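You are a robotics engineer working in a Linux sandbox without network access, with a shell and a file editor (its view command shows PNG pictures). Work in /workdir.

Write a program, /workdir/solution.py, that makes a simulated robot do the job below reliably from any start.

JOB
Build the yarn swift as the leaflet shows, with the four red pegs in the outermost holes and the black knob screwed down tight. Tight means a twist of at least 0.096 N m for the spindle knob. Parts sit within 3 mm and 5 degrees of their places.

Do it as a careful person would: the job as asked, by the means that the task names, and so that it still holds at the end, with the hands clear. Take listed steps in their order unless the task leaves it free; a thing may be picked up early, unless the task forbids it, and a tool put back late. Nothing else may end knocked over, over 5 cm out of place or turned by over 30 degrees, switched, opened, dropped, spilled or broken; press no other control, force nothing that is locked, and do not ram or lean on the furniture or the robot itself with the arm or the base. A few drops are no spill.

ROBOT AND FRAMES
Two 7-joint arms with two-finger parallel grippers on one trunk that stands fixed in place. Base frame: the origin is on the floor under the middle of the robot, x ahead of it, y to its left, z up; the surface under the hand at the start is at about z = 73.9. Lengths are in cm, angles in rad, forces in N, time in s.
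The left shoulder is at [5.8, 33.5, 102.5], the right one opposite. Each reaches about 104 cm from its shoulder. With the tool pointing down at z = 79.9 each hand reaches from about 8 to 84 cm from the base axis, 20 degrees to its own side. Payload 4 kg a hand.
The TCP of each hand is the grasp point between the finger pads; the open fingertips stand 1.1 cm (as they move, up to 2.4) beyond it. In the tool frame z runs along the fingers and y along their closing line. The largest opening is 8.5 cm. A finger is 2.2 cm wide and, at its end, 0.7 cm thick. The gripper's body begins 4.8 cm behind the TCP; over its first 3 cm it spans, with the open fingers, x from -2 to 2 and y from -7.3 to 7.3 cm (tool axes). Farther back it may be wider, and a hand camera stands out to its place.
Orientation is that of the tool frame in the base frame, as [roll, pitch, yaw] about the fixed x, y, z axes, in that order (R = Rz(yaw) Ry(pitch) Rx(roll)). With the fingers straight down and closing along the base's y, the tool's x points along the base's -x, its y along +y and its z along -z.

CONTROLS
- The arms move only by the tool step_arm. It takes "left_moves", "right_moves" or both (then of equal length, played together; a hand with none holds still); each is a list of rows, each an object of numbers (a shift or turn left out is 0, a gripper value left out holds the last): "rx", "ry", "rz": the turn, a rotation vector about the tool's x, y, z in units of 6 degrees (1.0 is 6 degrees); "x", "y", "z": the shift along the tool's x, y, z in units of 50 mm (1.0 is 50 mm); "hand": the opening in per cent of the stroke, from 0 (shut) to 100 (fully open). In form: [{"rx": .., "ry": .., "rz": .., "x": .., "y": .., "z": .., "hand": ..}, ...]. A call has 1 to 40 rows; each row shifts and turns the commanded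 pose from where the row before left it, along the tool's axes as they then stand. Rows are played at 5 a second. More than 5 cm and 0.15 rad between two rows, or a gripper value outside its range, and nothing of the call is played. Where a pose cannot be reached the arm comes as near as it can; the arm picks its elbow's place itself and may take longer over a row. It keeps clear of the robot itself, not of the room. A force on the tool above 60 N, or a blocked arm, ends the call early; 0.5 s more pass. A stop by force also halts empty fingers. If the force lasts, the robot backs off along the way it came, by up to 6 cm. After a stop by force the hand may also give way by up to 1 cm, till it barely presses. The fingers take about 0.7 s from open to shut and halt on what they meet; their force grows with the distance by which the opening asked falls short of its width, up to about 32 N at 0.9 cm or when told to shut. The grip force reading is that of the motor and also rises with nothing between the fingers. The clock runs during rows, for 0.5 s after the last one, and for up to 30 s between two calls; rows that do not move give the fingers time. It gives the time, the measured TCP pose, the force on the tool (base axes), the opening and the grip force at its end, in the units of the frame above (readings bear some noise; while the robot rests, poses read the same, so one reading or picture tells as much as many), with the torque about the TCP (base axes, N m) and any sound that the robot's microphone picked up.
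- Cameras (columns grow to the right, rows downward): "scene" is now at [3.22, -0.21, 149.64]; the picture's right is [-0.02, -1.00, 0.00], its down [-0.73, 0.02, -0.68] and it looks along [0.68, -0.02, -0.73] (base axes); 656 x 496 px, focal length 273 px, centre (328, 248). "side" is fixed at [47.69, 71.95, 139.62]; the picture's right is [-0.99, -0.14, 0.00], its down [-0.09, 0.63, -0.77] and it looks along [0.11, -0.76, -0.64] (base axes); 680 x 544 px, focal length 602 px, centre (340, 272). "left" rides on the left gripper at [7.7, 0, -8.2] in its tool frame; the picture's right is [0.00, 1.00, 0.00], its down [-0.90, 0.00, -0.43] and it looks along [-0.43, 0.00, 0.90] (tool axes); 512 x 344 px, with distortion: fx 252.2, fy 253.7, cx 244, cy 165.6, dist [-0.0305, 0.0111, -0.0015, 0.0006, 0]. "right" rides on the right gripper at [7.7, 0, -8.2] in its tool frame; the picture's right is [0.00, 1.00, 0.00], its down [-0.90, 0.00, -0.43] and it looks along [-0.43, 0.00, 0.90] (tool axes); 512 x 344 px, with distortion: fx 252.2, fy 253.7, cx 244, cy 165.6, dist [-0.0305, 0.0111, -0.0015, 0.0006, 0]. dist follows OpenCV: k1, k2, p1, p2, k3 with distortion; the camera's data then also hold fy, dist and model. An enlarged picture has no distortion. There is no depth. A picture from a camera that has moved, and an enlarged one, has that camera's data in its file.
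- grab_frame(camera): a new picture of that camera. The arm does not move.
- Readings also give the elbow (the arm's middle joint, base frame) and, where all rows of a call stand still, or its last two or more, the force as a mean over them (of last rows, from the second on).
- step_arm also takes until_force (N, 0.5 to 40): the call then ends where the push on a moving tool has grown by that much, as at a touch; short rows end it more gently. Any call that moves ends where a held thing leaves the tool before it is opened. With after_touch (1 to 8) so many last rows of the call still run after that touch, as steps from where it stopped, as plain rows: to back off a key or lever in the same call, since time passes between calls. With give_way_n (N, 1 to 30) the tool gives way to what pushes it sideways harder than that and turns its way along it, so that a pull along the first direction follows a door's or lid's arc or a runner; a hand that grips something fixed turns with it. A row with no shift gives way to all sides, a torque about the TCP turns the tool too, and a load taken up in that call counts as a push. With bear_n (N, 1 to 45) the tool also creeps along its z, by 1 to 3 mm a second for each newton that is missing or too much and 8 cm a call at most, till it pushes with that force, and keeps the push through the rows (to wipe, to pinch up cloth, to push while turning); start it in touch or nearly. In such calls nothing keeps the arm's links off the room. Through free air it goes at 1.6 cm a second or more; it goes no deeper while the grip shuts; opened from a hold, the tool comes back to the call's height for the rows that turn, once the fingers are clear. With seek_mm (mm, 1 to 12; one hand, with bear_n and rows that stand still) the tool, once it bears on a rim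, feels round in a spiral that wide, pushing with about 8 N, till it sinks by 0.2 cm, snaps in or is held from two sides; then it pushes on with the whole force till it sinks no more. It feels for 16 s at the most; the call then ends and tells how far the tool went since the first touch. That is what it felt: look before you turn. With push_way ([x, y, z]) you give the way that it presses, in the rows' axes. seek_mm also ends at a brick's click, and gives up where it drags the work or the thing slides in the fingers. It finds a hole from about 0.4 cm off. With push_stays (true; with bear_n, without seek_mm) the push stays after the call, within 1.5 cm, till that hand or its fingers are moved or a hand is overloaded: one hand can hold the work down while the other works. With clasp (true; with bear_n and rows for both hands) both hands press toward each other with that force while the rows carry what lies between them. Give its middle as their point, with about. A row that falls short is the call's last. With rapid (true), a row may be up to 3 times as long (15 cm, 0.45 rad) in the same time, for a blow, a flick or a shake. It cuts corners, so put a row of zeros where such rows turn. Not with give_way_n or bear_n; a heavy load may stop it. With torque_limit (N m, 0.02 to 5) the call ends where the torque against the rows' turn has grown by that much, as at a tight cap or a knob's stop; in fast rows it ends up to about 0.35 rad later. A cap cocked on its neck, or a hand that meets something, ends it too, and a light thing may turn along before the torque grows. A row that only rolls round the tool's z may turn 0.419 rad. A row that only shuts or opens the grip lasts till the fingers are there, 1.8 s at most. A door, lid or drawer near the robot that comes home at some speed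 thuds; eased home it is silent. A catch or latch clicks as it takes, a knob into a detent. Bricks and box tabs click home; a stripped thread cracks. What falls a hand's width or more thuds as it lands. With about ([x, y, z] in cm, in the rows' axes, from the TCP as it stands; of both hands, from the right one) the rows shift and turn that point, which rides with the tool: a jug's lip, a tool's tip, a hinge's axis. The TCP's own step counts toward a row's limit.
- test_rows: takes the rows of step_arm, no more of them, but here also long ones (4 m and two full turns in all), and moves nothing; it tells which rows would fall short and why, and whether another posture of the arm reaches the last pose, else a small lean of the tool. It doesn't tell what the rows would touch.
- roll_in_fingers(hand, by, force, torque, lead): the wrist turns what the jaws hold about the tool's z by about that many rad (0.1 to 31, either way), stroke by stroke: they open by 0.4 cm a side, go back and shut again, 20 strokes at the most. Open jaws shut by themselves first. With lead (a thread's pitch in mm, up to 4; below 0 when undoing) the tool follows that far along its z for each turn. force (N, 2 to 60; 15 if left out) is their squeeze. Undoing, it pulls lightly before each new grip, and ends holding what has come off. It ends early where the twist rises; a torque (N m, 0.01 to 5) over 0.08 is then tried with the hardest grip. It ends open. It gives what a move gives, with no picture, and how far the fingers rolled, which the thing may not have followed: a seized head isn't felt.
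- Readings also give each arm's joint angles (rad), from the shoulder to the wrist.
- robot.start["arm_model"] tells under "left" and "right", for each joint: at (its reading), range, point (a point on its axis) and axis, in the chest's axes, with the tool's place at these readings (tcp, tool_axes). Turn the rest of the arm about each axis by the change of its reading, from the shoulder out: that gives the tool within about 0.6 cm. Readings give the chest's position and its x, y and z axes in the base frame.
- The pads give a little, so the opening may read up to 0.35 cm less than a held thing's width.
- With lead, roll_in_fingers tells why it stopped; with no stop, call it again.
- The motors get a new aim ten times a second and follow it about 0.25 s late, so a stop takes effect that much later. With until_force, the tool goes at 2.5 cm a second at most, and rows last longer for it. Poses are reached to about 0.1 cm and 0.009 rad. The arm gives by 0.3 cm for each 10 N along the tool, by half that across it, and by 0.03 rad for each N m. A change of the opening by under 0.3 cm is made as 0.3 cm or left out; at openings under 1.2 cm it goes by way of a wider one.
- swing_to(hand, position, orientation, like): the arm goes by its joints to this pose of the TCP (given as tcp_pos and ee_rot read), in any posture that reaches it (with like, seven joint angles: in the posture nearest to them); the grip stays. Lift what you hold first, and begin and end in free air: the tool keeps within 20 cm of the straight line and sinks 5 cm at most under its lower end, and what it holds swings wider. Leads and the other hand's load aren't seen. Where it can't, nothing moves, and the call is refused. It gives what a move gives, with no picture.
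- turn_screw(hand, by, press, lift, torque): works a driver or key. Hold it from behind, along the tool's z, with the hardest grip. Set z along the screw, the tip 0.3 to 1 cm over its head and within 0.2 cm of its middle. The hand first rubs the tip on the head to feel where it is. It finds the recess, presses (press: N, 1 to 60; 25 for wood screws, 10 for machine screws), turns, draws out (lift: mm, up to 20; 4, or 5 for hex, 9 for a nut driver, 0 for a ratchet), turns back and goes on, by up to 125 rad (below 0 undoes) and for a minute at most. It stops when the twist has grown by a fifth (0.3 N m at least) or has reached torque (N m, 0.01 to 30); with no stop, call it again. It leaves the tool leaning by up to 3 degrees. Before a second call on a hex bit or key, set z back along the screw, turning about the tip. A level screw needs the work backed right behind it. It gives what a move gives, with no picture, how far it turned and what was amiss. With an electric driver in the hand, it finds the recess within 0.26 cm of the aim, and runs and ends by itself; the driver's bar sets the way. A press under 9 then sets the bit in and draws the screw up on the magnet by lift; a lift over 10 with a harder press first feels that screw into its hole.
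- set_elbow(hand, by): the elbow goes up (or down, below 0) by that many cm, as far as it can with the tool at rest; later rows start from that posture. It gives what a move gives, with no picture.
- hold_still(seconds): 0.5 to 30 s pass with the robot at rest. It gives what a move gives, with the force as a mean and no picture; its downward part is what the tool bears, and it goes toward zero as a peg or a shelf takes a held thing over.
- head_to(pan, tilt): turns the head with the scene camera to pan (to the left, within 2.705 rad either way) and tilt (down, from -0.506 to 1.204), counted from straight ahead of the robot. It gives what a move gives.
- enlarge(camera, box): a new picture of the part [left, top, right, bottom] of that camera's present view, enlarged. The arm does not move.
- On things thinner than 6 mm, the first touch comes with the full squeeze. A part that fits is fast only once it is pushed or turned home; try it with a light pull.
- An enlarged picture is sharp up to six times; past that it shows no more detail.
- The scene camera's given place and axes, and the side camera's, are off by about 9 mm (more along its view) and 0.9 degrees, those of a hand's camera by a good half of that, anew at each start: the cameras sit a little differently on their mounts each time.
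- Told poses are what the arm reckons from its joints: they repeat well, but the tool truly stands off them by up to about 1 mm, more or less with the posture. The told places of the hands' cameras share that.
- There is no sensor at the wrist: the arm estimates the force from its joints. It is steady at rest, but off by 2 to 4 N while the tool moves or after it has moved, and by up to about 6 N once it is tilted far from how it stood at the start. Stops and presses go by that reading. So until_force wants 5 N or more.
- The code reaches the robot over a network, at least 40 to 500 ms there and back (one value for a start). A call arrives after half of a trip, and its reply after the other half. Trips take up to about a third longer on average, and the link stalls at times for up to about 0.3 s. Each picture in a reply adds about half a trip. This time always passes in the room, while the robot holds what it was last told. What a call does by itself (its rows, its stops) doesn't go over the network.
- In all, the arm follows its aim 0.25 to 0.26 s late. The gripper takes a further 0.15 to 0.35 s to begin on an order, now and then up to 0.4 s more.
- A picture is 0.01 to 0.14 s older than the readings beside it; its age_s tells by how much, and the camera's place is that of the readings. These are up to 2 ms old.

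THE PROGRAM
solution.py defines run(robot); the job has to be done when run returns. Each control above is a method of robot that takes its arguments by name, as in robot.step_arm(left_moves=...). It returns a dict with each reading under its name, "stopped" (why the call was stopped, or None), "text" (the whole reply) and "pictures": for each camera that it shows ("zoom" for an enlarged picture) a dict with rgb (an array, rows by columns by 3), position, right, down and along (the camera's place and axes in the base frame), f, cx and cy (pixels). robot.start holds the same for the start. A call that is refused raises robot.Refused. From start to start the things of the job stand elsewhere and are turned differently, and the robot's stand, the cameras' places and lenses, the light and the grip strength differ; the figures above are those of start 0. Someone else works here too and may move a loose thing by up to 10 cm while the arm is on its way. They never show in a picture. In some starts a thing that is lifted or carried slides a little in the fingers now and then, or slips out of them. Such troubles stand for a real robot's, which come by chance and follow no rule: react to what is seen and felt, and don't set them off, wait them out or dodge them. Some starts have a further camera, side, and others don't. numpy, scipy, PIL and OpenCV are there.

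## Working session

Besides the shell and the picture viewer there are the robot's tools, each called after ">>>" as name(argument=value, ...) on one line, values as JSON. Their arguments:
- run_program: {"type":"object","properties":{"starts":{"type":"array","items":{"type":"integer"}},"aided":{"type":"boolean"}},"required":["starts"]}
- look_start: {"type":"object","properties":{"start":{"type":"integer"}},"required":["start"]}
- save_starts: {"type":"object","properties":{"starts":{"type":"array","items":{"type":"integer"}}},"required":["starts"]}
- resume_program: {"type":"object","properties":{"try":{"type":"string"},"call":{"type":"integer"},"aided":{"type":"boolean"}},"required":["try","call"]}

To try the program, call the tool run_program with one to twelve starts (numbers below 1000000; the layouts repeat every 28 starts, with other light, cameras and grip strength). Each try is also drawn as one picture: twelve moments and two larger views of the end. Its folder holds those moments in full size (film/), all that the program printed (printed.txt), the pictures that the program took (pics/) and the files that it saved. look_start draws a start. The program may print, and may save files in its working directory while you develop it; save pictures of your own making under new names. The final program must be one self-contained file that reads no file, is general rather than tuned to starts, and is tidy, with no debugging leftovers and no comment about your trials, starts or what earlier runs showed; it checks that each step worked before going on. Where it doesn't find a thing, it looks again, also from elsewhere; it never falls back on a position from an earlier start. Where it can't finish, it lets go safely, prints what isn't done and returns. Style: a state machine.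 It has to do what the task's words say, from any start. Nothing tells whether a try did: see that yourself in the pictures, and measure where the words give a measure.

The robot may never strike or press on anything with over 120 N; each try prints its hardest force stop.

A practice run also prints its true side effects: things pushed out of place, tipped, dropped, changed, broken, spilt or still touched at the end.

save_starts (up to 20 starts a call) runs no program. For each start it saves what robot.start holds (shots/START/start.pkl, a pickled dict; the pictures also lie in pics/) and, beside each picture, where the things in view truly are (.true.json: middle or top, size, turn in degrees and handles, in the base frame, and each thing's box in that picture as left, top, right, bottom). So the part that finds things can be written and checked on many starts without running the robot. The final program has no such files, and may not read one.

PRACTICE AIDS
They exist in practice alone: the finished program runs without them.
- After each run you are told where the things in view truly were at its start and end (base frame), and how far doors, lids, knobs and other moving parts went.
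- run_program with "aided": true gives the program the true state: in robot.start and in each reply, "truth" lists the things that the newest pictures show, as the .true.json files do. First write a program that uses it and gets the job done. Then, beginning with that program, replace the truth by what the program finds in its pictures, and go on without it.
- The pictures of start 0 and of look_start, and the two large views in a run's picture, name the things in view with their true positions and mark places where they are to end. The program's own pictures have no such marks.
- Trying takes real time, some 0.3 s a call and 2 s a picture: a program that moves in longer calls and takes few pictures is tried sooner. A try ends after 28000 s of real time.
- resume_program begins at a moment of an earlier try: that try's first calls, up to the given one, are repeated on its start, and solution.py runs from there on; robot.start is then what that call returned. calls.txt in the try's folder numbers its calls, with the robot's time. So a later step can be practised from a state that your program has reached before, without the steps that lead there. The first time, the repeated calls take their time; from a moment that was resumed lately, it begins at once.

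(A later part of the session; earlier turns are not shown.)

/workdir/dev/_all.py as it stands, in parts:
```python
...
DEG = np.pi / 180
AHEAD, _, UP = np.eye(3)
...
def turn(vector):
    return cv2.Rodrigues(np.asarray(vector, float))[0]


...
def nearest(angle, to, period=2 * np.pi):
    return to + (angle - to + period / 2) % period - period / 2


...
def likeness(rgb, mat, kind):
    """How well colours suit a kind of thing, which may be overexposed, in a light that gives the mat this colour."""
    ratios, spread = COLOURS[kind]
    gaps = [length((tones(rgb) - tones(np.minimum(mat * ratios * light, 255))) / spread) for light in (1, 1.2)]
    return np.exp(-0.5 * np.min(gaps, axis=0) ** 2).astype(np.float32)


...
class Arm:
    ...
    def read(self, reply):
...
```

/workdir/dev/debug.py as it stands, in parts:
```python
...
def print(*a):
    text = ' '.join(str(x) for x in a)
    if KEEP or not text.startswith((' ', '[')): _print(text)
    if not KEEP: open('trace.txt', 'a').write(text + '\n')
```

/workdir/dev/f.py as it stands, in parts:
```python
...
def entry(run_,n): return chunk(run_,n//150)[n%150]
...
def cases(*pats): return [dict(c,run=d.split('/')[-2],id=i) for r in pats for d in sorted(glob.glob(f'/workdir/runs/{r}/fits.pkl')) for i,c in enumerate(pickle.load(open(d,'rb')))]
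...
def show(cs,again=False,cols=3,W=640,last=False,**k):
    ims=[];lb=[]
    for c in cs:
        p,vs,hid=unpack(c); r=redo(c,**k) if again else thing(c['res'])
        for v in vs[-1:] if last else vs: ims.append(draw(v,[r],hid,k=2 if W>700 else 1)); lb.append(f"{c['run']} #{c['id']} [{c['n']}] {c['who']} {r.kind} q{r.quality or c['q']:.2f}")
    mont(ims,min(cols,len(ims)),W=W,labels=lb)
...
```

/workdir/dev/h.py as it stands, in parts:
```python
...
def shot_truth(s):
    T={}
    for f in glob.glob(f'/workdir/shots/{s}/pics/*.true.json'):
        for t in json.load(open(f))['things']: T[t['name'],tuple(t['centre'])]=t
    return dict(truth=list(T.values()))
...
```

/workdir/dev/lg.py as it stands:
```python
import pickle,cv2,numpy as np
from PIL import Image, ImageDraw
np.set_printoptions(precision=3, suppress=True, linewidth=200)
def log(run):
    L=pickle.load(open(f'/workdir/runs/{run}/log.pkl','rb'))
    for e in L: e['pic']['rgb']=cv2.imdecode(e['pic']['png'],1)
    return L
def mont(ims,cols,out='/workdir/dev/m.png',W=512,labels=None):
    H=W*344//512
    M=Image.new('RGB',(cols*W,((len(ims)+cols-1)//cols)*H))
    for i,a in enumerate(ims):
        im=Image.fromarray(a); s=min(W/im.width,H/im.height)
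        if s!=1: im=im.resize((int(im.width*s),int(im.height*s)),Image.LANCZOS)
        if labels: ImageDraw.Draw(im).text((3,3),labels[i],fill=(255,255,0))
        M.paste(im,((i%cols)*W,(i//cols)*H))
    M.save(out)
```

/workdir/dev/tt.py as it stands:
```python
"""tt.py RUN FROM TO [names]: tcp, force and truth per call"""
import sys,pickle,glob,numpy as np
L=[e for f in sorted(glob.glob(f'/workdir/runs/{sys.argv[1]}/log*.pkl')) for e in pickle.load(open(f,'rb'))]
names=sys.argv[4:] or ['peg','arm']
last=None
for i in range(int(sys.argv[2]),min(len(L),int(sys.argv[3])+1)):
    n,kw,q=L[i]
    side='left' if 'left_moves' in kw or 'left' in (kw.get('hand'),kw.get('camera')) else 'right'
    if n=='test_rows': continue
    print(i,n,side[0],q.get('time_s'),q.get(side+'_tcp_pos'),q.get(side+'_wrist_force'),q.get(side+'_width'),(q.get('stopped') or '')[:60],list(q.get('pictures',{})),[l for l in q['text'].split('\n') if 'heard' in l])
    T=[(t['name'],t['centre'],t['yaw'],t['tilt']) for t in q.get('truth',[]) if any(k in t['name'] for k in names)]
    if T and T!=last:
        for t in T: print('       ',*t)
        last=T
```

View /workdir/dev/m.png

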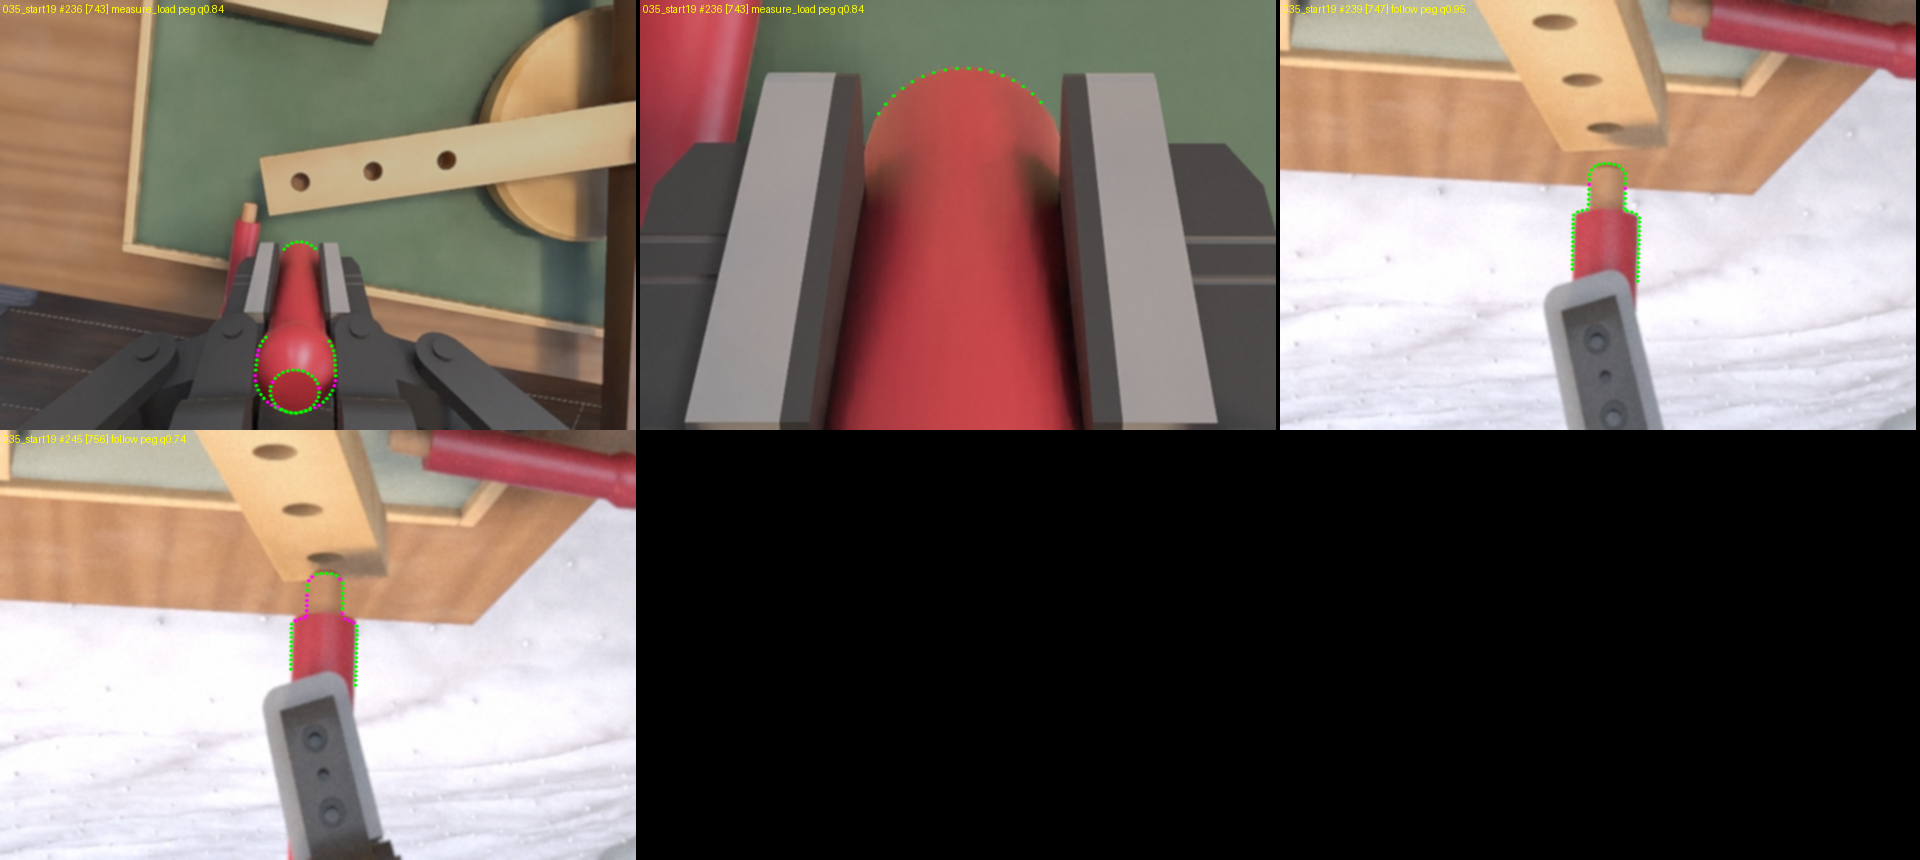

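```bash
cd /workdir
for s in 32 33 44 45; do echo == $s; grep -v "^ " runs/030_start$s/trace.txt | sed -n '/FETCH peg/,$p' | sed -E 's/ t=[0-9.]+//; s/ (left|right)//; s/ axis.*//; s/ spot.*/*/' | grep -v "CHOOSE\|INSERT\|RECOVER" | tr '\n' ';' | sed 's/LINE_UP/L/g; s/SURVEY[^;]*/S/g; s/peg /p/g' | cut -c1-1900; echo; done
```

```text
== 32
[408] FETCH p1;[416] L p1;[464] SEAT p1;[481] VERIFY p1;[485] S;[498] FETCH p2;[509] L p2;INJECTED DROP pat [48.4   4.85 88.15] call 514;line_up: the pis not in the hand;[517] S;[529] FETCH p2;[537] L p2;[586] SEAT p2;[618] VERIFY p2;[622] S;[635] FETCH p3;[643] L p3;[686] SEAT p3;[707] VERIFY p3;[711] S;[723] DETOUR p4;[730] PUSH p4;[770] S;[781] DETOUR p4;[788] PUSH p4;[827] S;[837] DETOUR p4;[844] PUSH p4;[911] S;[932] FETCH p4;fetch: the p4 is not where it was;[942] S;[969] FETCH p4;fetch: the p4 is not where it was;[978] S;[1003] DETOUR p4;[1013] FETCH p4;[1024] L p4;[1074] SEAT p4;[1091] VERIFY p4;[1095] S;[1107] VERIFY p1;verify: the p1 is not seated;[1117] S;[1121] VERIFY p2;verify: the p2 is not seated;[1131] S;[1136] VERIFY p3;verify: the p3 is not seated;[1146] S;survey: not found: p3;[1191] S;survey: not found: p3;[1224] S;survey: not found: p3;[1251] S;survey: not found: p3;[1278] S;survey: not found: p3;[1312] S;survey: not found: p3;[1348] S;survey: not found: p3;[1381] S;survey: not found: p3;[1408] S;survey: not found: p3;[1435] S;survey: not found: p3;[1469] S;survey: not found: p3;[1505] S;survey: not found: p3;[1539] S;survey: not found: p3;[1566] S;survey: not found: p3;[1593] S;survey: not found: p3;[1628] S;survey: not found: p3;[1663] S;survey: not found: p3;[1696] S;survey: not found: p3;[1723] S;survey: not found: p3;[1750] S;survey: not found: p3;Not done: seating the p1, seating the p2, seating the p3;

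== 33
[416] FETCH p1;[423] L p1;[465] SEAT p1;[485] VERIFY p1;[489] S;[502] FETCH p2;[509] L p2;[558] L p2;[597] SEAT p2;[614] VERIFY p2;[618] S;[631] FETCH p3;[638] L p3;INJECTED DROP pat [67.4  11.   89.66] call 643;line_up: still held after the injected drop;[644] SET_DOWN p3*;set_down: the pis not in the hand;[649] S;[659] VERIFY p1;verify: the p1 is not seated;[668] S;[674] VERIFY p2;verify: the p2 is not seated;[684] S;survey: not found: p3;[726] S;[773] FETCH p1;[781] L p1;[823] SEAT p1;[843] VERIFY p1;[847] S;[885] FETCH p2;fetch: no hand can take the p2 where it is to go;[895] S;[905] DETOUR p2;[905] PUSH p2;[944] S;[957] DETOUR p2;[967] FETCH p2*;[975] SET_DOWN p2*;set_down: the hand cannot set the p2 down;[981] S;[992] DETOUR p2;[1002] FETCH p2*;[1009] SET_DOWN p2*;[1026] S;[1040] FETCH p2;[1047] L p2;[1091] SEAT p2;[1112] VERIFY p2;[1116] S;[1128] DETOUR p4;[1135] PUSH p4;[1178] S;[1188] DETOUR p3;[1195] PUSH p3;[1237] S;[1249] DETOUR p4;[1256] PUSH p4;[1295] S;[1305] DETOUR p4;[1312] PUSH p4;[1355] S;[1365] DETOUR p4;[1372] PUSH p4;[1411] S;[1421] DETOUR p4;[1428] PUSH p4;[1471] S;[1481] DETOUR p3;[1488] PUSH p3;[1528] S;[1538] DETOUR p4;[1545] PUSH p4;[1586] S;[1596] DETOUR p4;[1603] PUSH p4;[1644] S;[1654] DETOUR p3;[1661] PUSH p3;[1700] S;[1710] DETOUR p3;[1717] PUSH p3;[1757] S;[1767] DETOUR p3;[1774] PUSH p3;[1815] S;[1825] DETOUR p3;[1832] PUSH p3;[1871] S;[1881] DETOUR p3;[1888] PUSH p3;[1929] S;[1939] DETOUR p3;[1946] PUSH p3;[1985] S;[1995] DETOUR p3;[2002] PUSH p3;[2043] S;[2053] DETOUR p4;[2060] PUSH p4;[2098] S;[2108] DETOUR p4;[2115] PUSH p4;[2160] S;[2170] DETOUR p3;[2177] PUSH p3;[2218] S;[2228] DETOUR p3;[2235] PUSH p3;[2280] S;[2290] DETOUR p4;[2297] PUSH p4;[2338] S;[2348] DETOUR p3;[2355] PUSH p3;[2400] S;[2410] DETOUR p4;[2417] PUSH p4;[2458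] S;[2470] DETOUR p3;[2477] PUSH p3;[2519] S;[2531] DETOUR p3;[2538] PUSH p3;[2581] S;[2591] DETOUR p3

== 44
[664] FETCH p1;[675] L p1;INJECTED DROP pat [51.8  53.   86.36] call 679;line_up: the pis not in the hand;[683] S;[695] FETCH p1;[708] L p1;[760] L p1;[814] L p1;[862] SEAT p1;[879] VERIFY p1;verify: the p1 is not seated;[887] S;survey: not found: p1;[920] S;[940] FETCH p1;[953] L p1;[1004] L p1;[1046] SEAT p1;[1066] VERIFY p1;[1070] S;[1083] FETCH p2;[1095] L p2;[1153] L p2;[1207] L p2;[1264] L p2;[1321] L p2;[1384] L p2;[1426] SEAT p2;[1446] VERIFY p2;[1450] S;[1463] FETCH p3;[1475] L p3;[1518] SEAT p3;[1538] VERIFY p3;[1542] S;[1554] DETOUR p4;[1554] PUSH p4;[1594] S;[1604] DETOUR p4;[1604] PUSH p4;[1642] S;[1652] DETOUR p4;[1652] PUSH p4;[1691] S;[1701] DETOUR p4;[1701] PUSH p4;[1739] S;[1749] DETOUR p4;[1749] PUSH p4;[1787] S;[1797] DETOUR p4;[1797] PUSH p4;[1836] S;[1846] DETOUR p4;[1846] PUSH p4;[1884] S;[1894] DETOUR p4;[1894] PUSH p4;[1932] S;[1942] DETOUR p4;[1942] PUSH p4;[1980] S;[1990] DETOUR p4;[1990] PUSH p4;[2029] S;[2039] DETOUR p4;[2039] PUSH p4;[2077] S;[2087] DETOUR p4;[2087] PUSH p4;[2125] S;[2143] FETCH p4;[2151] L p4;[2196] SEAT p4;[2213] VERIFY p4;[2217] S;[2229] VERIFY p1;[2235] S;[2242] VERIFY p2;verify: the p2 is not seated;[2252] S;[2268] FETCH p2;[2276] L p2;[2322] SEAT p2;[2360] VERIFY p2;[2364] S;[2376] VERIFY p3;verify: the p3 is not seated;[2386] S;survey: not found: p3;[2408] S;survey: not found: p3;[2427] S;[2458] FETCH p3;[2476] L p3;[2522] SEAT p3;[2542] VERIFY p3;[2546] S;[2558] VERIFY p1;verify: the p1 is not seated;[2567] S;[2585] DETOUR p1;[2585] PUSH p1;[2626] S;[2636] DETOUR p1;[2636] PUSH p1;[2676] S;[2686] DETOUR p1;[2686] PUSH p1;[2725] S;[2735] DETOUR p1;[2735] PUSH p1;[2773] S;[2783] DETOUR p1;[2783] PUSH p1;[2821]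 S;[2831] DETOUR p1;[2831] PUSH p1;[2869] S;[2879] DETOUR p1;[2879] PUSH p1;[2917] S;[2927] DETOUR p1;[2927] PUSH p1;[2965] S;[2975] DETOUR p1;[2975] PUSH p1;[3013] S;[3023] DETOUR p1;[3023] PUSH p1;[3061] S;[3

== 45
[368] FETCH p1;[381] L p1;[424] SEAT p1;[444] VERIFY p1;[448] S;[461] FETCH p2;[473] L p2;[518] L p2;[557] SEAT p2;[580] VERIFY p2;[584] S;[597] FETCH p3;[610] L p3;INJECTED DROP pat [78.23 10.34 88.46] call 615;line_up: the pis not in the hand;[618] S;[634] VERIFY p1;verify: the p1 is not seated;[644] S;[656] VERIFY p2;verify: the p2 is not seated;[666] S;survey: not found: p3;[700] S;survey: not found: p3;[720] S;[737] FETCH p1;[749] L p1;[795] SEAT p1;[815] VERIFY p1;[819] S;[856] FETCH p2;[864] L p2;[909] SEAT p2;[930] VERIFY p2;[934] S;[946] DETOUR p3;[953] PUSH p3;push: there is no way to bring the p3 to its seat;[954] S;[961] DETOUR p3;[968] PUSH p3;push: there is no way to bring the p3 to its seat;[969] S;[976] DETOUR p3;[983] PUSH p3;push: there is no way to bring the p3 to its seat;[984] S;[991] DETOUR p3;[998] PUSH p3;push: there is no way to bring the p3 to its seat;[999] S;[1006] DETOUR p3;[1013] PUSH p3;push: there is no way to bring the p3 to its seat;[1014] S;[1021] DETOUR p3;[1028] PUSH p3;push: there is no way to bring the p3 to its seat;[1029] S;[1036] DETOUR p3;[1043] PUSH p3;push: there is no way to bring the p3 to its seat;[1044] S;[1051] DETOUR p3;[1058] PUSH p3;push: there is no way to bring the p3 to its seat;[1059] S;[1066] DETOUR p3;[1073] PUSH p3;push: there is no way to bring the p3 to its seat;[1074] S;[1081] DETOUR p3;[1088] PUSH p3;push: there is no way to bring the p3 to its seat;[1089] S;[1096] DETOUR p3;[1103] PUSH p3;push: there is no way to bring the p3 to its seat;[1104] S;[1111] DETOUR p3;[1118] PUSH p3;push: there is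 no way to bring the p3 to its seat;[1119] S;[1126] DETOUR p3;[1133] PUSH p3;push: there is no way to bring the p3 to its seat;[1134] S;[1141] DETOUR p3;[1148] PUSH p3;push: there is no way to bring the p3 to its seat;[1149] S;[1156] DETOUR p3;[1163] PUSH p3;push: there is no way to bring the p3 to its seat;[1164] S;
```

```bash
cd /workdir && sed -n '/^\[1542\]/,/^\[1701\]/p' runs/030_start44/trace.txt | cut -c1-175 | grep -v "sighting s" | awk '!s[substr($0,10,60)]++' | head -30; python3 dev/tt.py 030_start44 1586 1594 peg | cut -c1-150 | head -40
```

```text
[1542] t=2231.5 SURVEY peg 3 left
[1554] t=2248.6 CHOOSE peg 3 left
[1554] t=2248.6 DETOUR peg 4 left
[1554] t=2248.6 PUSH peg 4 left
[1594] t=2299.2 SURVEY peg 4 left
[1604] t=2305.4 CHOOSE peg 4 left
[1604] t=2305.4 DETOUR peg 4 left
[1604] t=2305.4 PUSH peg 4 left
[1642] t=2354.1 SURVEY peg 4 left
[1652] t=2360.7 CHOOSE peg 4 left
[1652] t=2360.7 DETOUR peg 4 left
[1652] t=2360.7 PUSH peg 4 left
[1691] t=2412.7 SURVEY peg 4 left
   [1701] #758 confirm s peg q0.62 moved [-0.13 -0.22 -0.06] err [-0.37 -0.15  0.21] tilt 93.7/90
[1701] t=2419.0 CHOOSE peg 4 left
1587 step_arm l 2274.8 [29.98, 55.0, 105.01] [-2.1, -0.8, 0.3] 0.0  [] []
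        red swift peg [88.4, 39.7, 75.0] 103.0 90
        red swift peg [47.2, 3.7, 83.6] -78.0 0
        red swift peg [75.5, 31.7, 83.6] -75.0 0
        red swift peg [75.1, 3.2, 83.6] -84.0 0
1588 step_arm l 2278.7 [58.45, 27.44, 85.31] [-0.7, 1.0, -0.6] 0.0  [] []
1589 step_arm l 2280.5 [58.46, 27.31, 85.5] [-0.9, 1.0, 0.9] 0.0  [] []
1590 step_arm l 2284.0 [58.32, 27.36, 81.5] [-2.0, -1.4, 1.3] 0.0  [] []
1591 step_arm l 2293.0 [51.29, 19.22, 81.48] [-0.4, -0.5, -0.3] 0.0  [] []
        red swift peg [88.4, 39.7, 75.0] 103.0 90
        red swift peg [63.9, -2.2, 83.6] -25.0 0
        red swift peg [58.9, 37.3, 83.6] -23.0 0
        red swift peg [81.1, 20.1, 83.6] -31.0 0
1592 step_arm l 2295.7 [51.33, 19.26, 81.53] [-0.5, -1.6, -0.4] 0.0  [] []
        red swift peg [88.4, 39.7, 75.0] 103.0 90
        red swift peg [65.2, -2.0, 83.6] -21.0 0
        red swift peg [57.5, 37.1, 83.6] -19.0 0
        red swift peg [80.9, 21.5, 83.6] -27.0 0
1593 step_arm l 2297.5 [51.35, 19.23, 85.07] [-1.1, -0.3, 1.6] 0.0  [] []
1594 step_arm l 2299.2 [51.3, 19.26, 88.49] [-0.3, -0.2, 0.3] 0.0  [] []
```

```bash
cd /workdir && python3 - <<'E'
exec(open('/workdir/dev/h.py').read()); np.set_printoptions(precision=1)
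import collections
D=collections.defaultdict(list)
for s in range(56,76):
    T=shot_truth(s)['truth']; tray=next((t for t in T if 'project tray' in t['name']),None)
    if not tray: continue
    h=nearest(tray['yaw']*DEG+np.pi/2,0,np.pi); print(s,tray['centre'],round(np.degrees(h)),end=' | ')
    for t in T: D[t['name']].append(np.r_[((np.array(t['centre'])-tray['centre'])@turn(UP*h))[:2],t['size']])
print()
for k,v in D.items(): v=np.array(v); print(k,len(v),v.min(0),v.max(0))
E
python3 - <<'E'
from PIL import Image
ims=[Image.open(f'/workdir/runs/030_start{s}/film.png') for s in (32,33,45)]
print(ims[0].size)
import glob
for s in (32,33,45): print(sorted(glob.glob(f'/workdir/runs/030_start{s}/film/*'))[-3:])
E
```

```text
56 [61.4, -0.8, 74.9] -6 | 57 [61.4, -10.8, 75.7] -8 | 58 [59.2, -14.4, 75.8] -5 | 59 [56.8, 0.0, 75.5] -11 | 60 [56.0, -11.4, 75.1] -3 | 61 [58.7, -5.0, 75.1] -6 | 62 [54.5, 17.0, 74.5] 3 | 63 [58.8, -1.2, 75.4] -10 | 64 [55.1, -3.0, 75.4] 0 | 65 [68.4, 14.3, 74.1] 3 | 66 [64.5, -3.1, 75.0] -4 | 67 [57.3, -0.5, 74.2] 3 | 68 [70.6, 14.5, 75.5] 8 | 70 [58.4, 6.0, 75.3] 3 | 72 [57.2, 17.3, 75.1] 15 | 73 [64.1, 18.7, 74.5] 14 | 74 [64.8, 15.5, 74.2] 12 | 
swift foot 17 [ 5.9 -0.1 13.9 13.9  6.8] [ 6.1  0.1 14.9 14.9  7.3]
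bearing collar 17 [ -0.4 -36.    3.2   3.    1.5] [  9.5 -22.3   3.4   3.2   1.6]
pale swift arm 17 [-12.7  11.9  40.8   3.    1.7] [-11.2  19.4  43.8   3.2   1.8]
dark swift arm 17 [ -6.2 -19.3  40.8   3.    1.7] [ -5.7 -18.   43.8   3.2   1.8]
red swift peg 68 [ 3.5 27.7  1.8  1.8  8.3] [10.1 35.8  1.9  1.9  9. ]
spindle knob 17 [ -0.9 -42.5   3.1   3.1   2.8] [ 10.1 -23.5   3.3   3.3   3. ]
green project tray 17 [ 0.   0.  79.7 30.6  1.9] [ 0.   0.  85.5 32.8  2.1]
(1280, 1000)
['/workdir/runs/030_start32/film/09_1900s.png', '/workdir/runs/030_start32/film/10_2595s.png', '/workdir/runs/030_start32/film/11_2812s.png']
['/workdir/runs/030_start33/film/09_2488s.png', '/workdir/runs/030_start33/film/10_2905s.png', '/workdir/runs/030_start33/film/11_3360s.png']
['/workdir/runs/030_start45/film/09_1109s.png', '/workdir/runs/030_start45/film/10_1304s.png', '/workdir/runs/030_start45/film/11_1460s.png']
```

```bash
cd /workdir && python3 - <<'E'
import sys; sys.argv=['x']
exec(open('/workdir/dev/f.py').read())
ims=[];lb=[]
for s,a in ((32,1146),(33,1116),(45,934),(44,1542)):
    r=f'030_start{s}'
    for n in range(a,a+12):
        e=entry(r,n)
        if e[0]=='enlarge' and e[1]['camera']=='scene' and e[1]['box'][2]-e[1]['box'][0]>600:
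            im=cv2.imdecode(e[2]['pictures']['zoom']['png'],1); ims.append(im[110:420,60:560].copy()); lb.append(r)
            print(s,[(t['centre'],t['tilt']) for t in e[2]['truth'] if 'peg' in t['name']]); break
mont(ims,2,W=900,labels=lb)
E
```

```text
32 [([84.4, -3.7, 75.0], 90), ([50.8, 18.6, 83.1], 0), ([44.8, -2.9, 75.6], 90), ([11.2, -29.4, 1.0], 90)]
33 [([97.3, 34.3, 75.0], 90), ([45.7, 22.2, 83.5], 0), ([-0.3, 21.9, 5.5], 90), ([71.7, -7.3, 83.5], 0)]
45 [([19.8, -38.5, 0.4], 90), ([78.6, 12.5, 80.3], 91), ([57.7, 5.9, 82.5], 0), ([82.3, 34.2, 82.5], 0)]
44 [([88.4, 39.7, 75.0], 90), ([47.2, 3.7, 83.6], 0), ([75.5, 31.7, 83.6], 0), ([75.1, 3.2, 83.6], 0)]
```

View /workdir/dev/m.png

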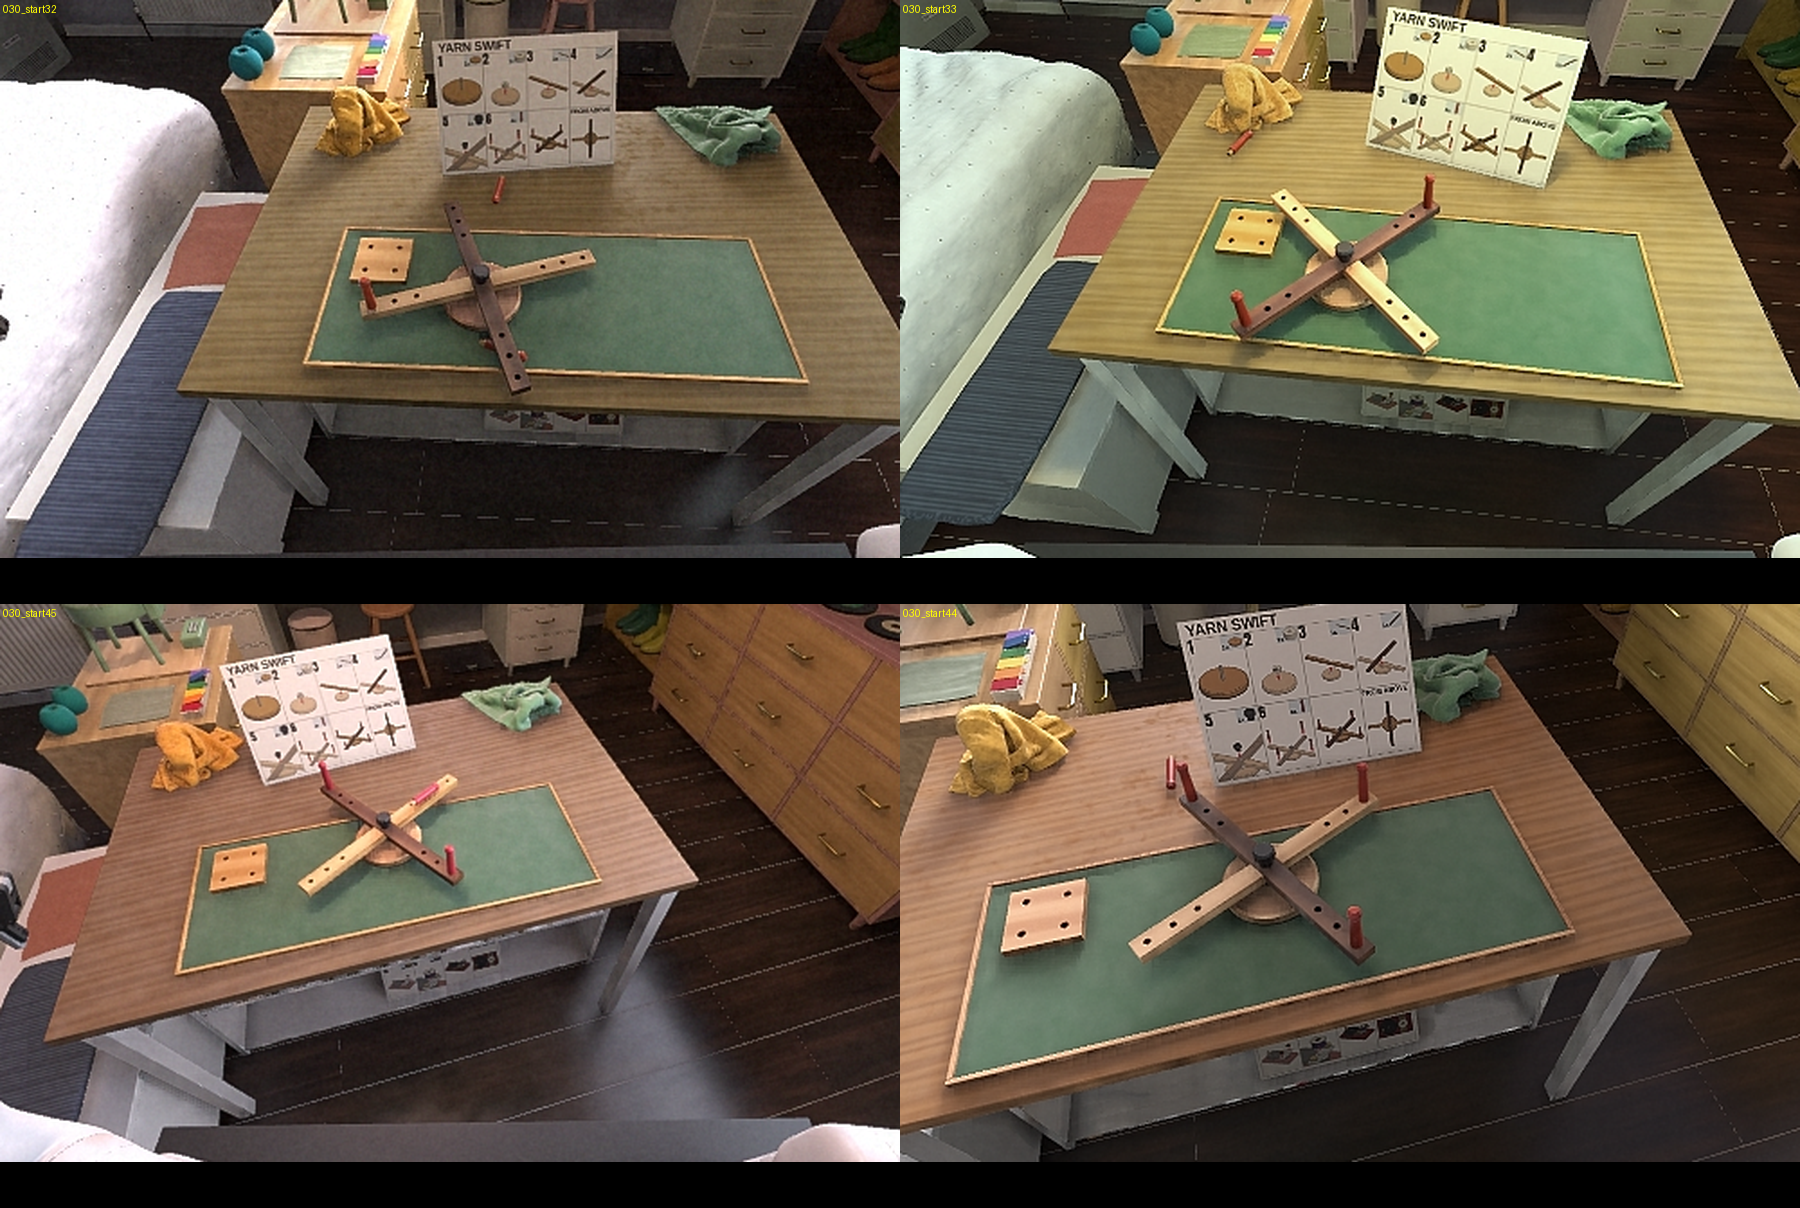

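```bash
cd /workdir && cat dev/x_drop.py; for d in runs/02[1-9]_* runs/03*; do grep -H -B3 "held thing left" $d/trace.txt 2>/dev/null | grep -v INJECT | grep "grasp\|placing\|held thing\|LINE_UP\|SET_DOWN" | sed -E 's/runs.//; s/trace.txt//; s/: the held thing.*(\[.heard[^]]*\]|\[\]) / /' | cut -c1-150; done | head -80
```

```text
# ---- DEV: fault injection, to practise the recovery from a lost load
DROP_P = dict(foot=0.4, collar=0.2, pale=0.4, dark=0.6, knob=0.3, peg=0.2)
DROP = dict(left=None, done=set())
def prelude(B):
    global RNG
    RNG = np.random.default_rng(int(B.robot.start['pictures']['scene']['rgb'].astype(int).sum()) + globals().get('SEED', 0))
_fetch = Builder.fetch
def _fetch2(self):
    DROP['left'] = None
    r = _fetch(self)
    if self.name not in DROP['done'] and RNG.random() < DROP_P[kind_of(self.name)]:
        DROP['left'] = RNG.uniform(2, (2 if self.name == 'foot' else 8) + length((self.goal().place - self.arm.held.place)[:2]))
    DROP['done'].add(self.name)
    return r
Builder.fetch = _fetch2
_pw = Builder.post_watcher
def _pw2(self):
    DROP['left'] = None
    return _pw(self)
Builder.post_watcher = _pw2
_play = Arm.play
def _play2(self, rows, touch=None):
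    if self.load and DROP['left'] is not None and not touch:
        for k, r in enumerate(rows):
            DROP['left'] -= 5 * length([r['x'], r['y'], r['z']])
            if DROP['left'] < 0 and k < 38:
                DROP['left'] = None
                rows = [dict(r) for r in rows[:k + 1]]
                rows[max(0, k - 1)]['hand'] = float(100 * (self.opening + 0.8) / WIDE_OPEN)
                self.step(rows + [row()] * 2); self.step([{'hand': 0}])
                print(f'INJECTED DROP {self.load.kind} at {self.stance.place} call {len(REC.log) - 1}')
                self.check_load()
                raise Setback('still held after the injected drop')
    return _play(self, rows, touch)
Arm.play = _play2
023_start12/-[941] t=1622.4 SET_DOWN peg 4 right spot [64.48 -2.64 75.96] axis [-0.15  0.99  0.  ]
023_start12/-   placing [63.95  0.79 77.97] h68 l-22
023_start12/:   [944] step_arm t=1629.1 stopped in row 9 (right hand) [68.15, -0.78, 79.12] [1.3, -2.2, 3.3] 0.0
023_start7/-[583] t=920.5 LINE_UP peg 3 left
023_start7/-   placing [80.44  7.99 84.21] h19 l-22
023_start7/:   [587] step_arm t=928.2 stopped in row 5 (left hand) [74.93, 14.72, 85.72] [-0.4, 0.5, -1.4] 0.0
024_start15/-[130] t=177.4 LINE_UP pale left
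024_start15/-   placing [67.7  20.57 80.98] h-24 l-0
024_start15/:   [133] step_arm t=183.2 stopped in row 4 (left hand) [48.24, 35.98, 86.45] [-2.0, 0.0, 0.4] 0.0
025_start33/-[100] t=142.1 LINE_UP collar right
025_start33/-   placing [58.81  7.12 79.54] h3 l-0
025_start33/:   [104] step_arm t=150.4 stopped in row 8 (right hand) [57.4, -9.78, 85.55] [0.5, 1.1, 0.4] 1.63
025_start38/-[102] t=159.8 LINE_UP collar right
025_start38/-   placing [64.16  8.74 79.49] h4 l-8
025_start38/:   [106] step_arm t=170.1 stopped in row 15 (right hand) [64.59, -4.34, 85.15] [-0.9, 0.3, 0.5] 0.0
026_start33/-[251] t=310.6 LINE_UP dark right
026_start33/-   placing [55.81  5.72 81.28] h-13 l-0
026_start33/:   [254] step_arm t=316.2 stopped in row 4 (right hand) [50.12, -26.72, 86.51] [0.3, 0.6, -0.2] 0.0
026_start38/-[130] t=198.5 LINE_UP collar right
026_start38/-   placing [63.87  8.72 79.32] h4 l-8
026_start38/:   [134] step_arm t=208.0 stopped in row 11 (right hand) [62.26, -13.79, 85.07] [-0.8, -1.5, 1.4] 0.0
026_start7/-[667] t=1016.1 LINE_UP peg 4 left
026_start7/-   placing [56.55 14.82 83.99] h20 l-15
026_start7/:   [671] step_arm t=1024.5 stopped in row 8 (left hand) [57.09, 16.83, 87.53] [-0.1, -0.4, 0.5] 0.0
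027_start0/-[440] t=526.4 SET_DOWN knob left spot [57.31 -4.19 75.78] axis [0.86 0.5  0.14]
027_start0/-   placing [57.45 -4.12 78.36] h-114 l38
027_start0/:   [444] step_arm t=533.3 stopped in row 3 (left hand) [58.64, -16.29, 80.26] [-3.3, 0.9, 1.4] 0.0
027_start15/:   [139] step_arm t=191.1 stopped in row 9 (left hand) [70.18, 18.59, 80.85] [-2.2, -2.4, 4.1] 0.78
027_start15/-[694] t=1014.0 LINE_UP peg 2 left
027_start15/-   placing [56.18  6.29 84.3 ] h-2 l-15
027_start15/:   [697] step_arm t=1019.7 stopped in row 5 (left hand) [61.92, 45.83, 85.94] [-1.2, -2.8, 0.4] 0.0
027_start3/-[859] t=1113.4 SET_DOWN peg 4 left spot [65.42 12.13 75.93] axis [0.19 0.98 0.  ]
027_start3/-   placing [66.18 16.   78.24] h95 l-10
027_start3/:   [863] step_arm t=1122.9 stopped in row 20 (left hand) [67.43, 15.48, 79.94] [1.7, -1.1, 0.6] 0.0
030_start33/-[644] t=893.9 SET_DOWN peg 3 left spot [68.49 -0.01 74.71] axis [0. 0. 1.]
030_start33/-   placing [68.35  0.11 79.63] h-12 l-15
030_start33/:   [646] step_arm t=895.4 stopped in row 3 (left hand) [67.76, 7.35, 86.74] [-1.5, 0.6, -1.2] 0.0
030_start43/-[139] t=168.0 LINE_UP pale left
030_start43/-   placing [67.81 20.43 81.05] h-23 l-0
030_start43/:   [143] step_arm t=175.6 stopped in row 7 (left hand) [60.54, 26.11, 86.39] [2.1, 0.4, 0.1] 0.0
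030_start43/-[617] t=802.9 LINE_UP peg 3 left
030_start43/-   placing [84.22  5.68 83.63] h9 l-28
030_start43/:   [621] step_arm t=810.8 stopped in row 8 (left hand) [71.02, 36.52, 89.0] [0.4, 2.3, -0.1] 0.0
033_start16/-[1015] t=1992.3 LINE_UP peg 2 left
033_start16/-   placing [47.44 31.16 84.11] h3 l-8
033_start16/:   [1019] step_arm t=2000.2 stopped in row 6 (left hand) [51.55, 43.16, 87.24] [2.4, 1.5, 1.6] 0.0
033_start3/-[813] t=1379.2 LINE_UP peg 2 left
033_start3/-   placing [48.63 15.27 84.31] h33 l-22
033_start3/:   [816] step_arm t=1384.7 stopped in row 5 (left hand) [71.6, 26.56, 86.83] [0.0, -0.5, 0.9] 0.0
034_start31/-[15] t=615.5 LINE_UP peg 2 left
034_start31/-   placing [55.3  16.92 84.21] h38 l-15
034_start31/:   [19] step_arm t=623.1 stopped in row 6 (left hand) [57.45, 20.33, 87.56] [2.2, -0.2, 0.6] 0.0
035_start19/-[137] t=173.8 LINE_UP collar right
035_start19/-   placing [61.5  20.6  80.45] h-4 l-22
035_start19/:   [141] step_arm t=182.6 stopped in row 13 (right hand) [66.1, 5.34, 86.53] [-3.3, 0.5, -3.4] 0.0
```

```bash
cd /workdir && grep -n "__init__" runs/035_start11/trace.txt runs/033_start8/trace.txt | awk '$0 ~ /q0\.[0-7]/' | cut -c1-190; python3 - <<'E'
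import sys; sys.argv=['x']
exec(open('/workdir/dev/f.py').read())
A=cases('035_start11'); B=cases('033_start8')
a=[c for c in A if c['who']=='__init__' and c['id']>200][:3]
show(a[:2]+[B[192]],cols=2,W=700)
E
```

```text
runs/035_start11/trace.txt:232:   [671] #265 __init__ r pale q0.72 moved [ 0.24  0.25 -0.34] err [ 0.23  0.27 -0.32] tilt 1.1/0 dyaw 1.5
runs/035_start11/trace.txt:270:   [723] #310 __init__ r pale q0.54 moved [-0.09  0.53 -0.24] err [-0.1   0.54 -0.22] tilt 2.2/0 dyaw 3.1
runs/035_start11/trace.txt:290:   [767] #325 __init__ l pale q0.55 moved [ 0.03 -0.16 -0.05] err [ 0.01 -0.14 -0.03] tilt 0.2/0 dyaw -0.1
runs/035_start11/trace.txt:307:   [808] #334 __init__ l pale q0.56 moved [ 0.02 -0.16 -0.03] err [ 0.01 -0.15 -0.01] tilt 0.2/0 dyaw -0.1
runs/035_start11/trace.txt:324:   [847] #343 __init__ l pale q0.55 moved [ 0.01 -0.13 -0.01] err [-0.01 -0.11  0.  ] tilt 0.2/0 dyaw -0.1
runs/035_start11/trace.txt:341:   [887] #352 __init__ l pale q0.58 moved [ 0.   -0.2  -0.06] err [-0.01 -0.18 -0.04] tilt 0.2/0 dyaw -0.1
runs/035_start11/trace.txt:358:   [927] #361 __init__ l pale q0.57 moved [-0.01 -0.14 -0.09] err [-0.02 -0.12 -0.07] tilt 0.2/0 dyaw -0.1
runs/035_start11/trace.txt:376:   [967] #370 __init__ l pale q0.56 moved [-0.02 -0.16 -0.14] err [-0.03 -0.14 -0.12] tilt 0.3/0 dyaw -0.1
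runs/033_start8/trace.txt:193:   [492] #192 __init__ r pale q0.52 moved [ 0.53 -0.2  -0.29] err [ 0.83 -0.17 -0.18] tilt 4.8/0 dyaw -7.8
```

View /workdir/dev/m.png

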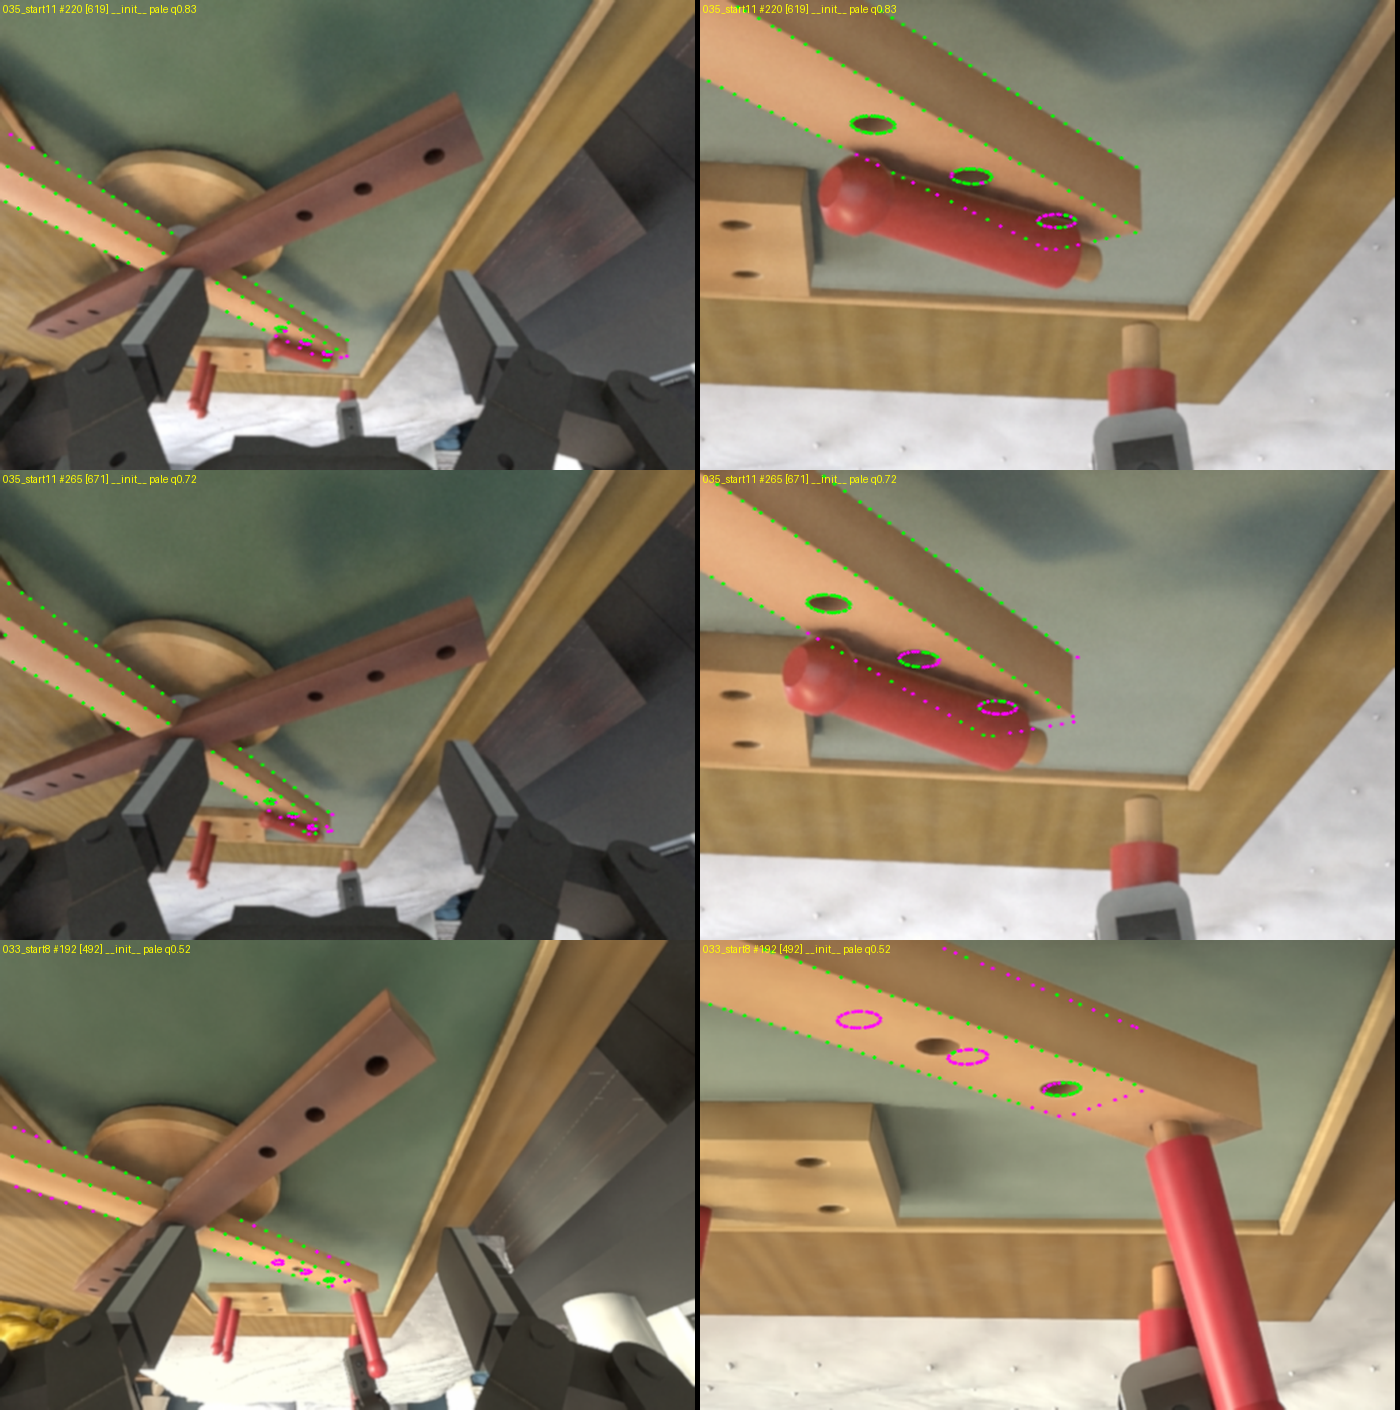

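```bash
cd /workdir && python3 - <<'E'
import sys; sys.argv=['x']
exec(open('/workdir/dev/f.py').read())
for d in sorted(glob.glob('/workdir/runs/02[67]_*')+glob.glob('/workdir/runs/03*')):
    r=d.split('/')[-1]; seq=[]
    for c in cases(r)+[dict(who='sight',part=['peg'])]:
        if c['who']=='sight' and c['part'][0]=='peg':
            if len(seq)>1: print(r,' | '.join(seq))
            seq=[]; last=None
        if c['who']=='measure_load' and c['part'][0]=='peg' and c['n']!=last:
            tool=c['views'][0][4][0][1]; a=np.degrees(np.arcsin(c['res'][1][:3,2]@tool[:3,:3])); last=c['n']
            seq.append(f"#{c['id']} {a[0]:.2f} {a[1]:.2f} q{c['q']:.2f}")
E
```

```text
030_start33 #205 14.57 0.08 q0.91 | #232 14.57 0.09 q0.90
030_start41 #263 14.89 -0.16 q0.90 | #294 14.89 -0.12 q0.87
030_start44 #263 14.73 -0.09 q0.85 | #292 14.83 0.05 q0.87 | #325 14.83 0.06 q0.87
030_start44 #404 14.75 -0.06 q0.85 | #433 14.71 -0.12 q0.90
030_start44 #479 14.94 -0.00 q0.89 | #512 14.94 -0.04 q0.89 | #545 14.87 0.04 q0.86 | #580 15.04 -0.05 q0.88 | #615 15.13 -0.04 q0.90 | #654 15.25 0.04 q0.89
030_start45 #191 14.47 -0.06 q0.84 | #216 14.45 -0.05 q0.80
033_start17 #151 14.49 -0.20 q0.89 | #176 14.52 -0.18 q0.89
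033_start17 #218 14.55 -0.32 q0.87 | #243 14.44 -0.43 q0.87
033_start3 #244 34.07 0.03 q0.94 | #275 33.72 0.07 q0.93
033_start7 #277 14.40 -0.04 q0.82 | #287 14.57 -0.01 q0.88
033_start9 #162 14.02 -0.35 q0.80 | #191 13.98 -0.28 q0.75
035_start11 #151 14.47 0.09 q0.77 | #178 14.33 0.06 q0.76
035_start11 #221 8.08 -0.25 q0.85 | #266 8.13 -0.23 q0.83 | #311 8.16 -0.30 q0.80
```

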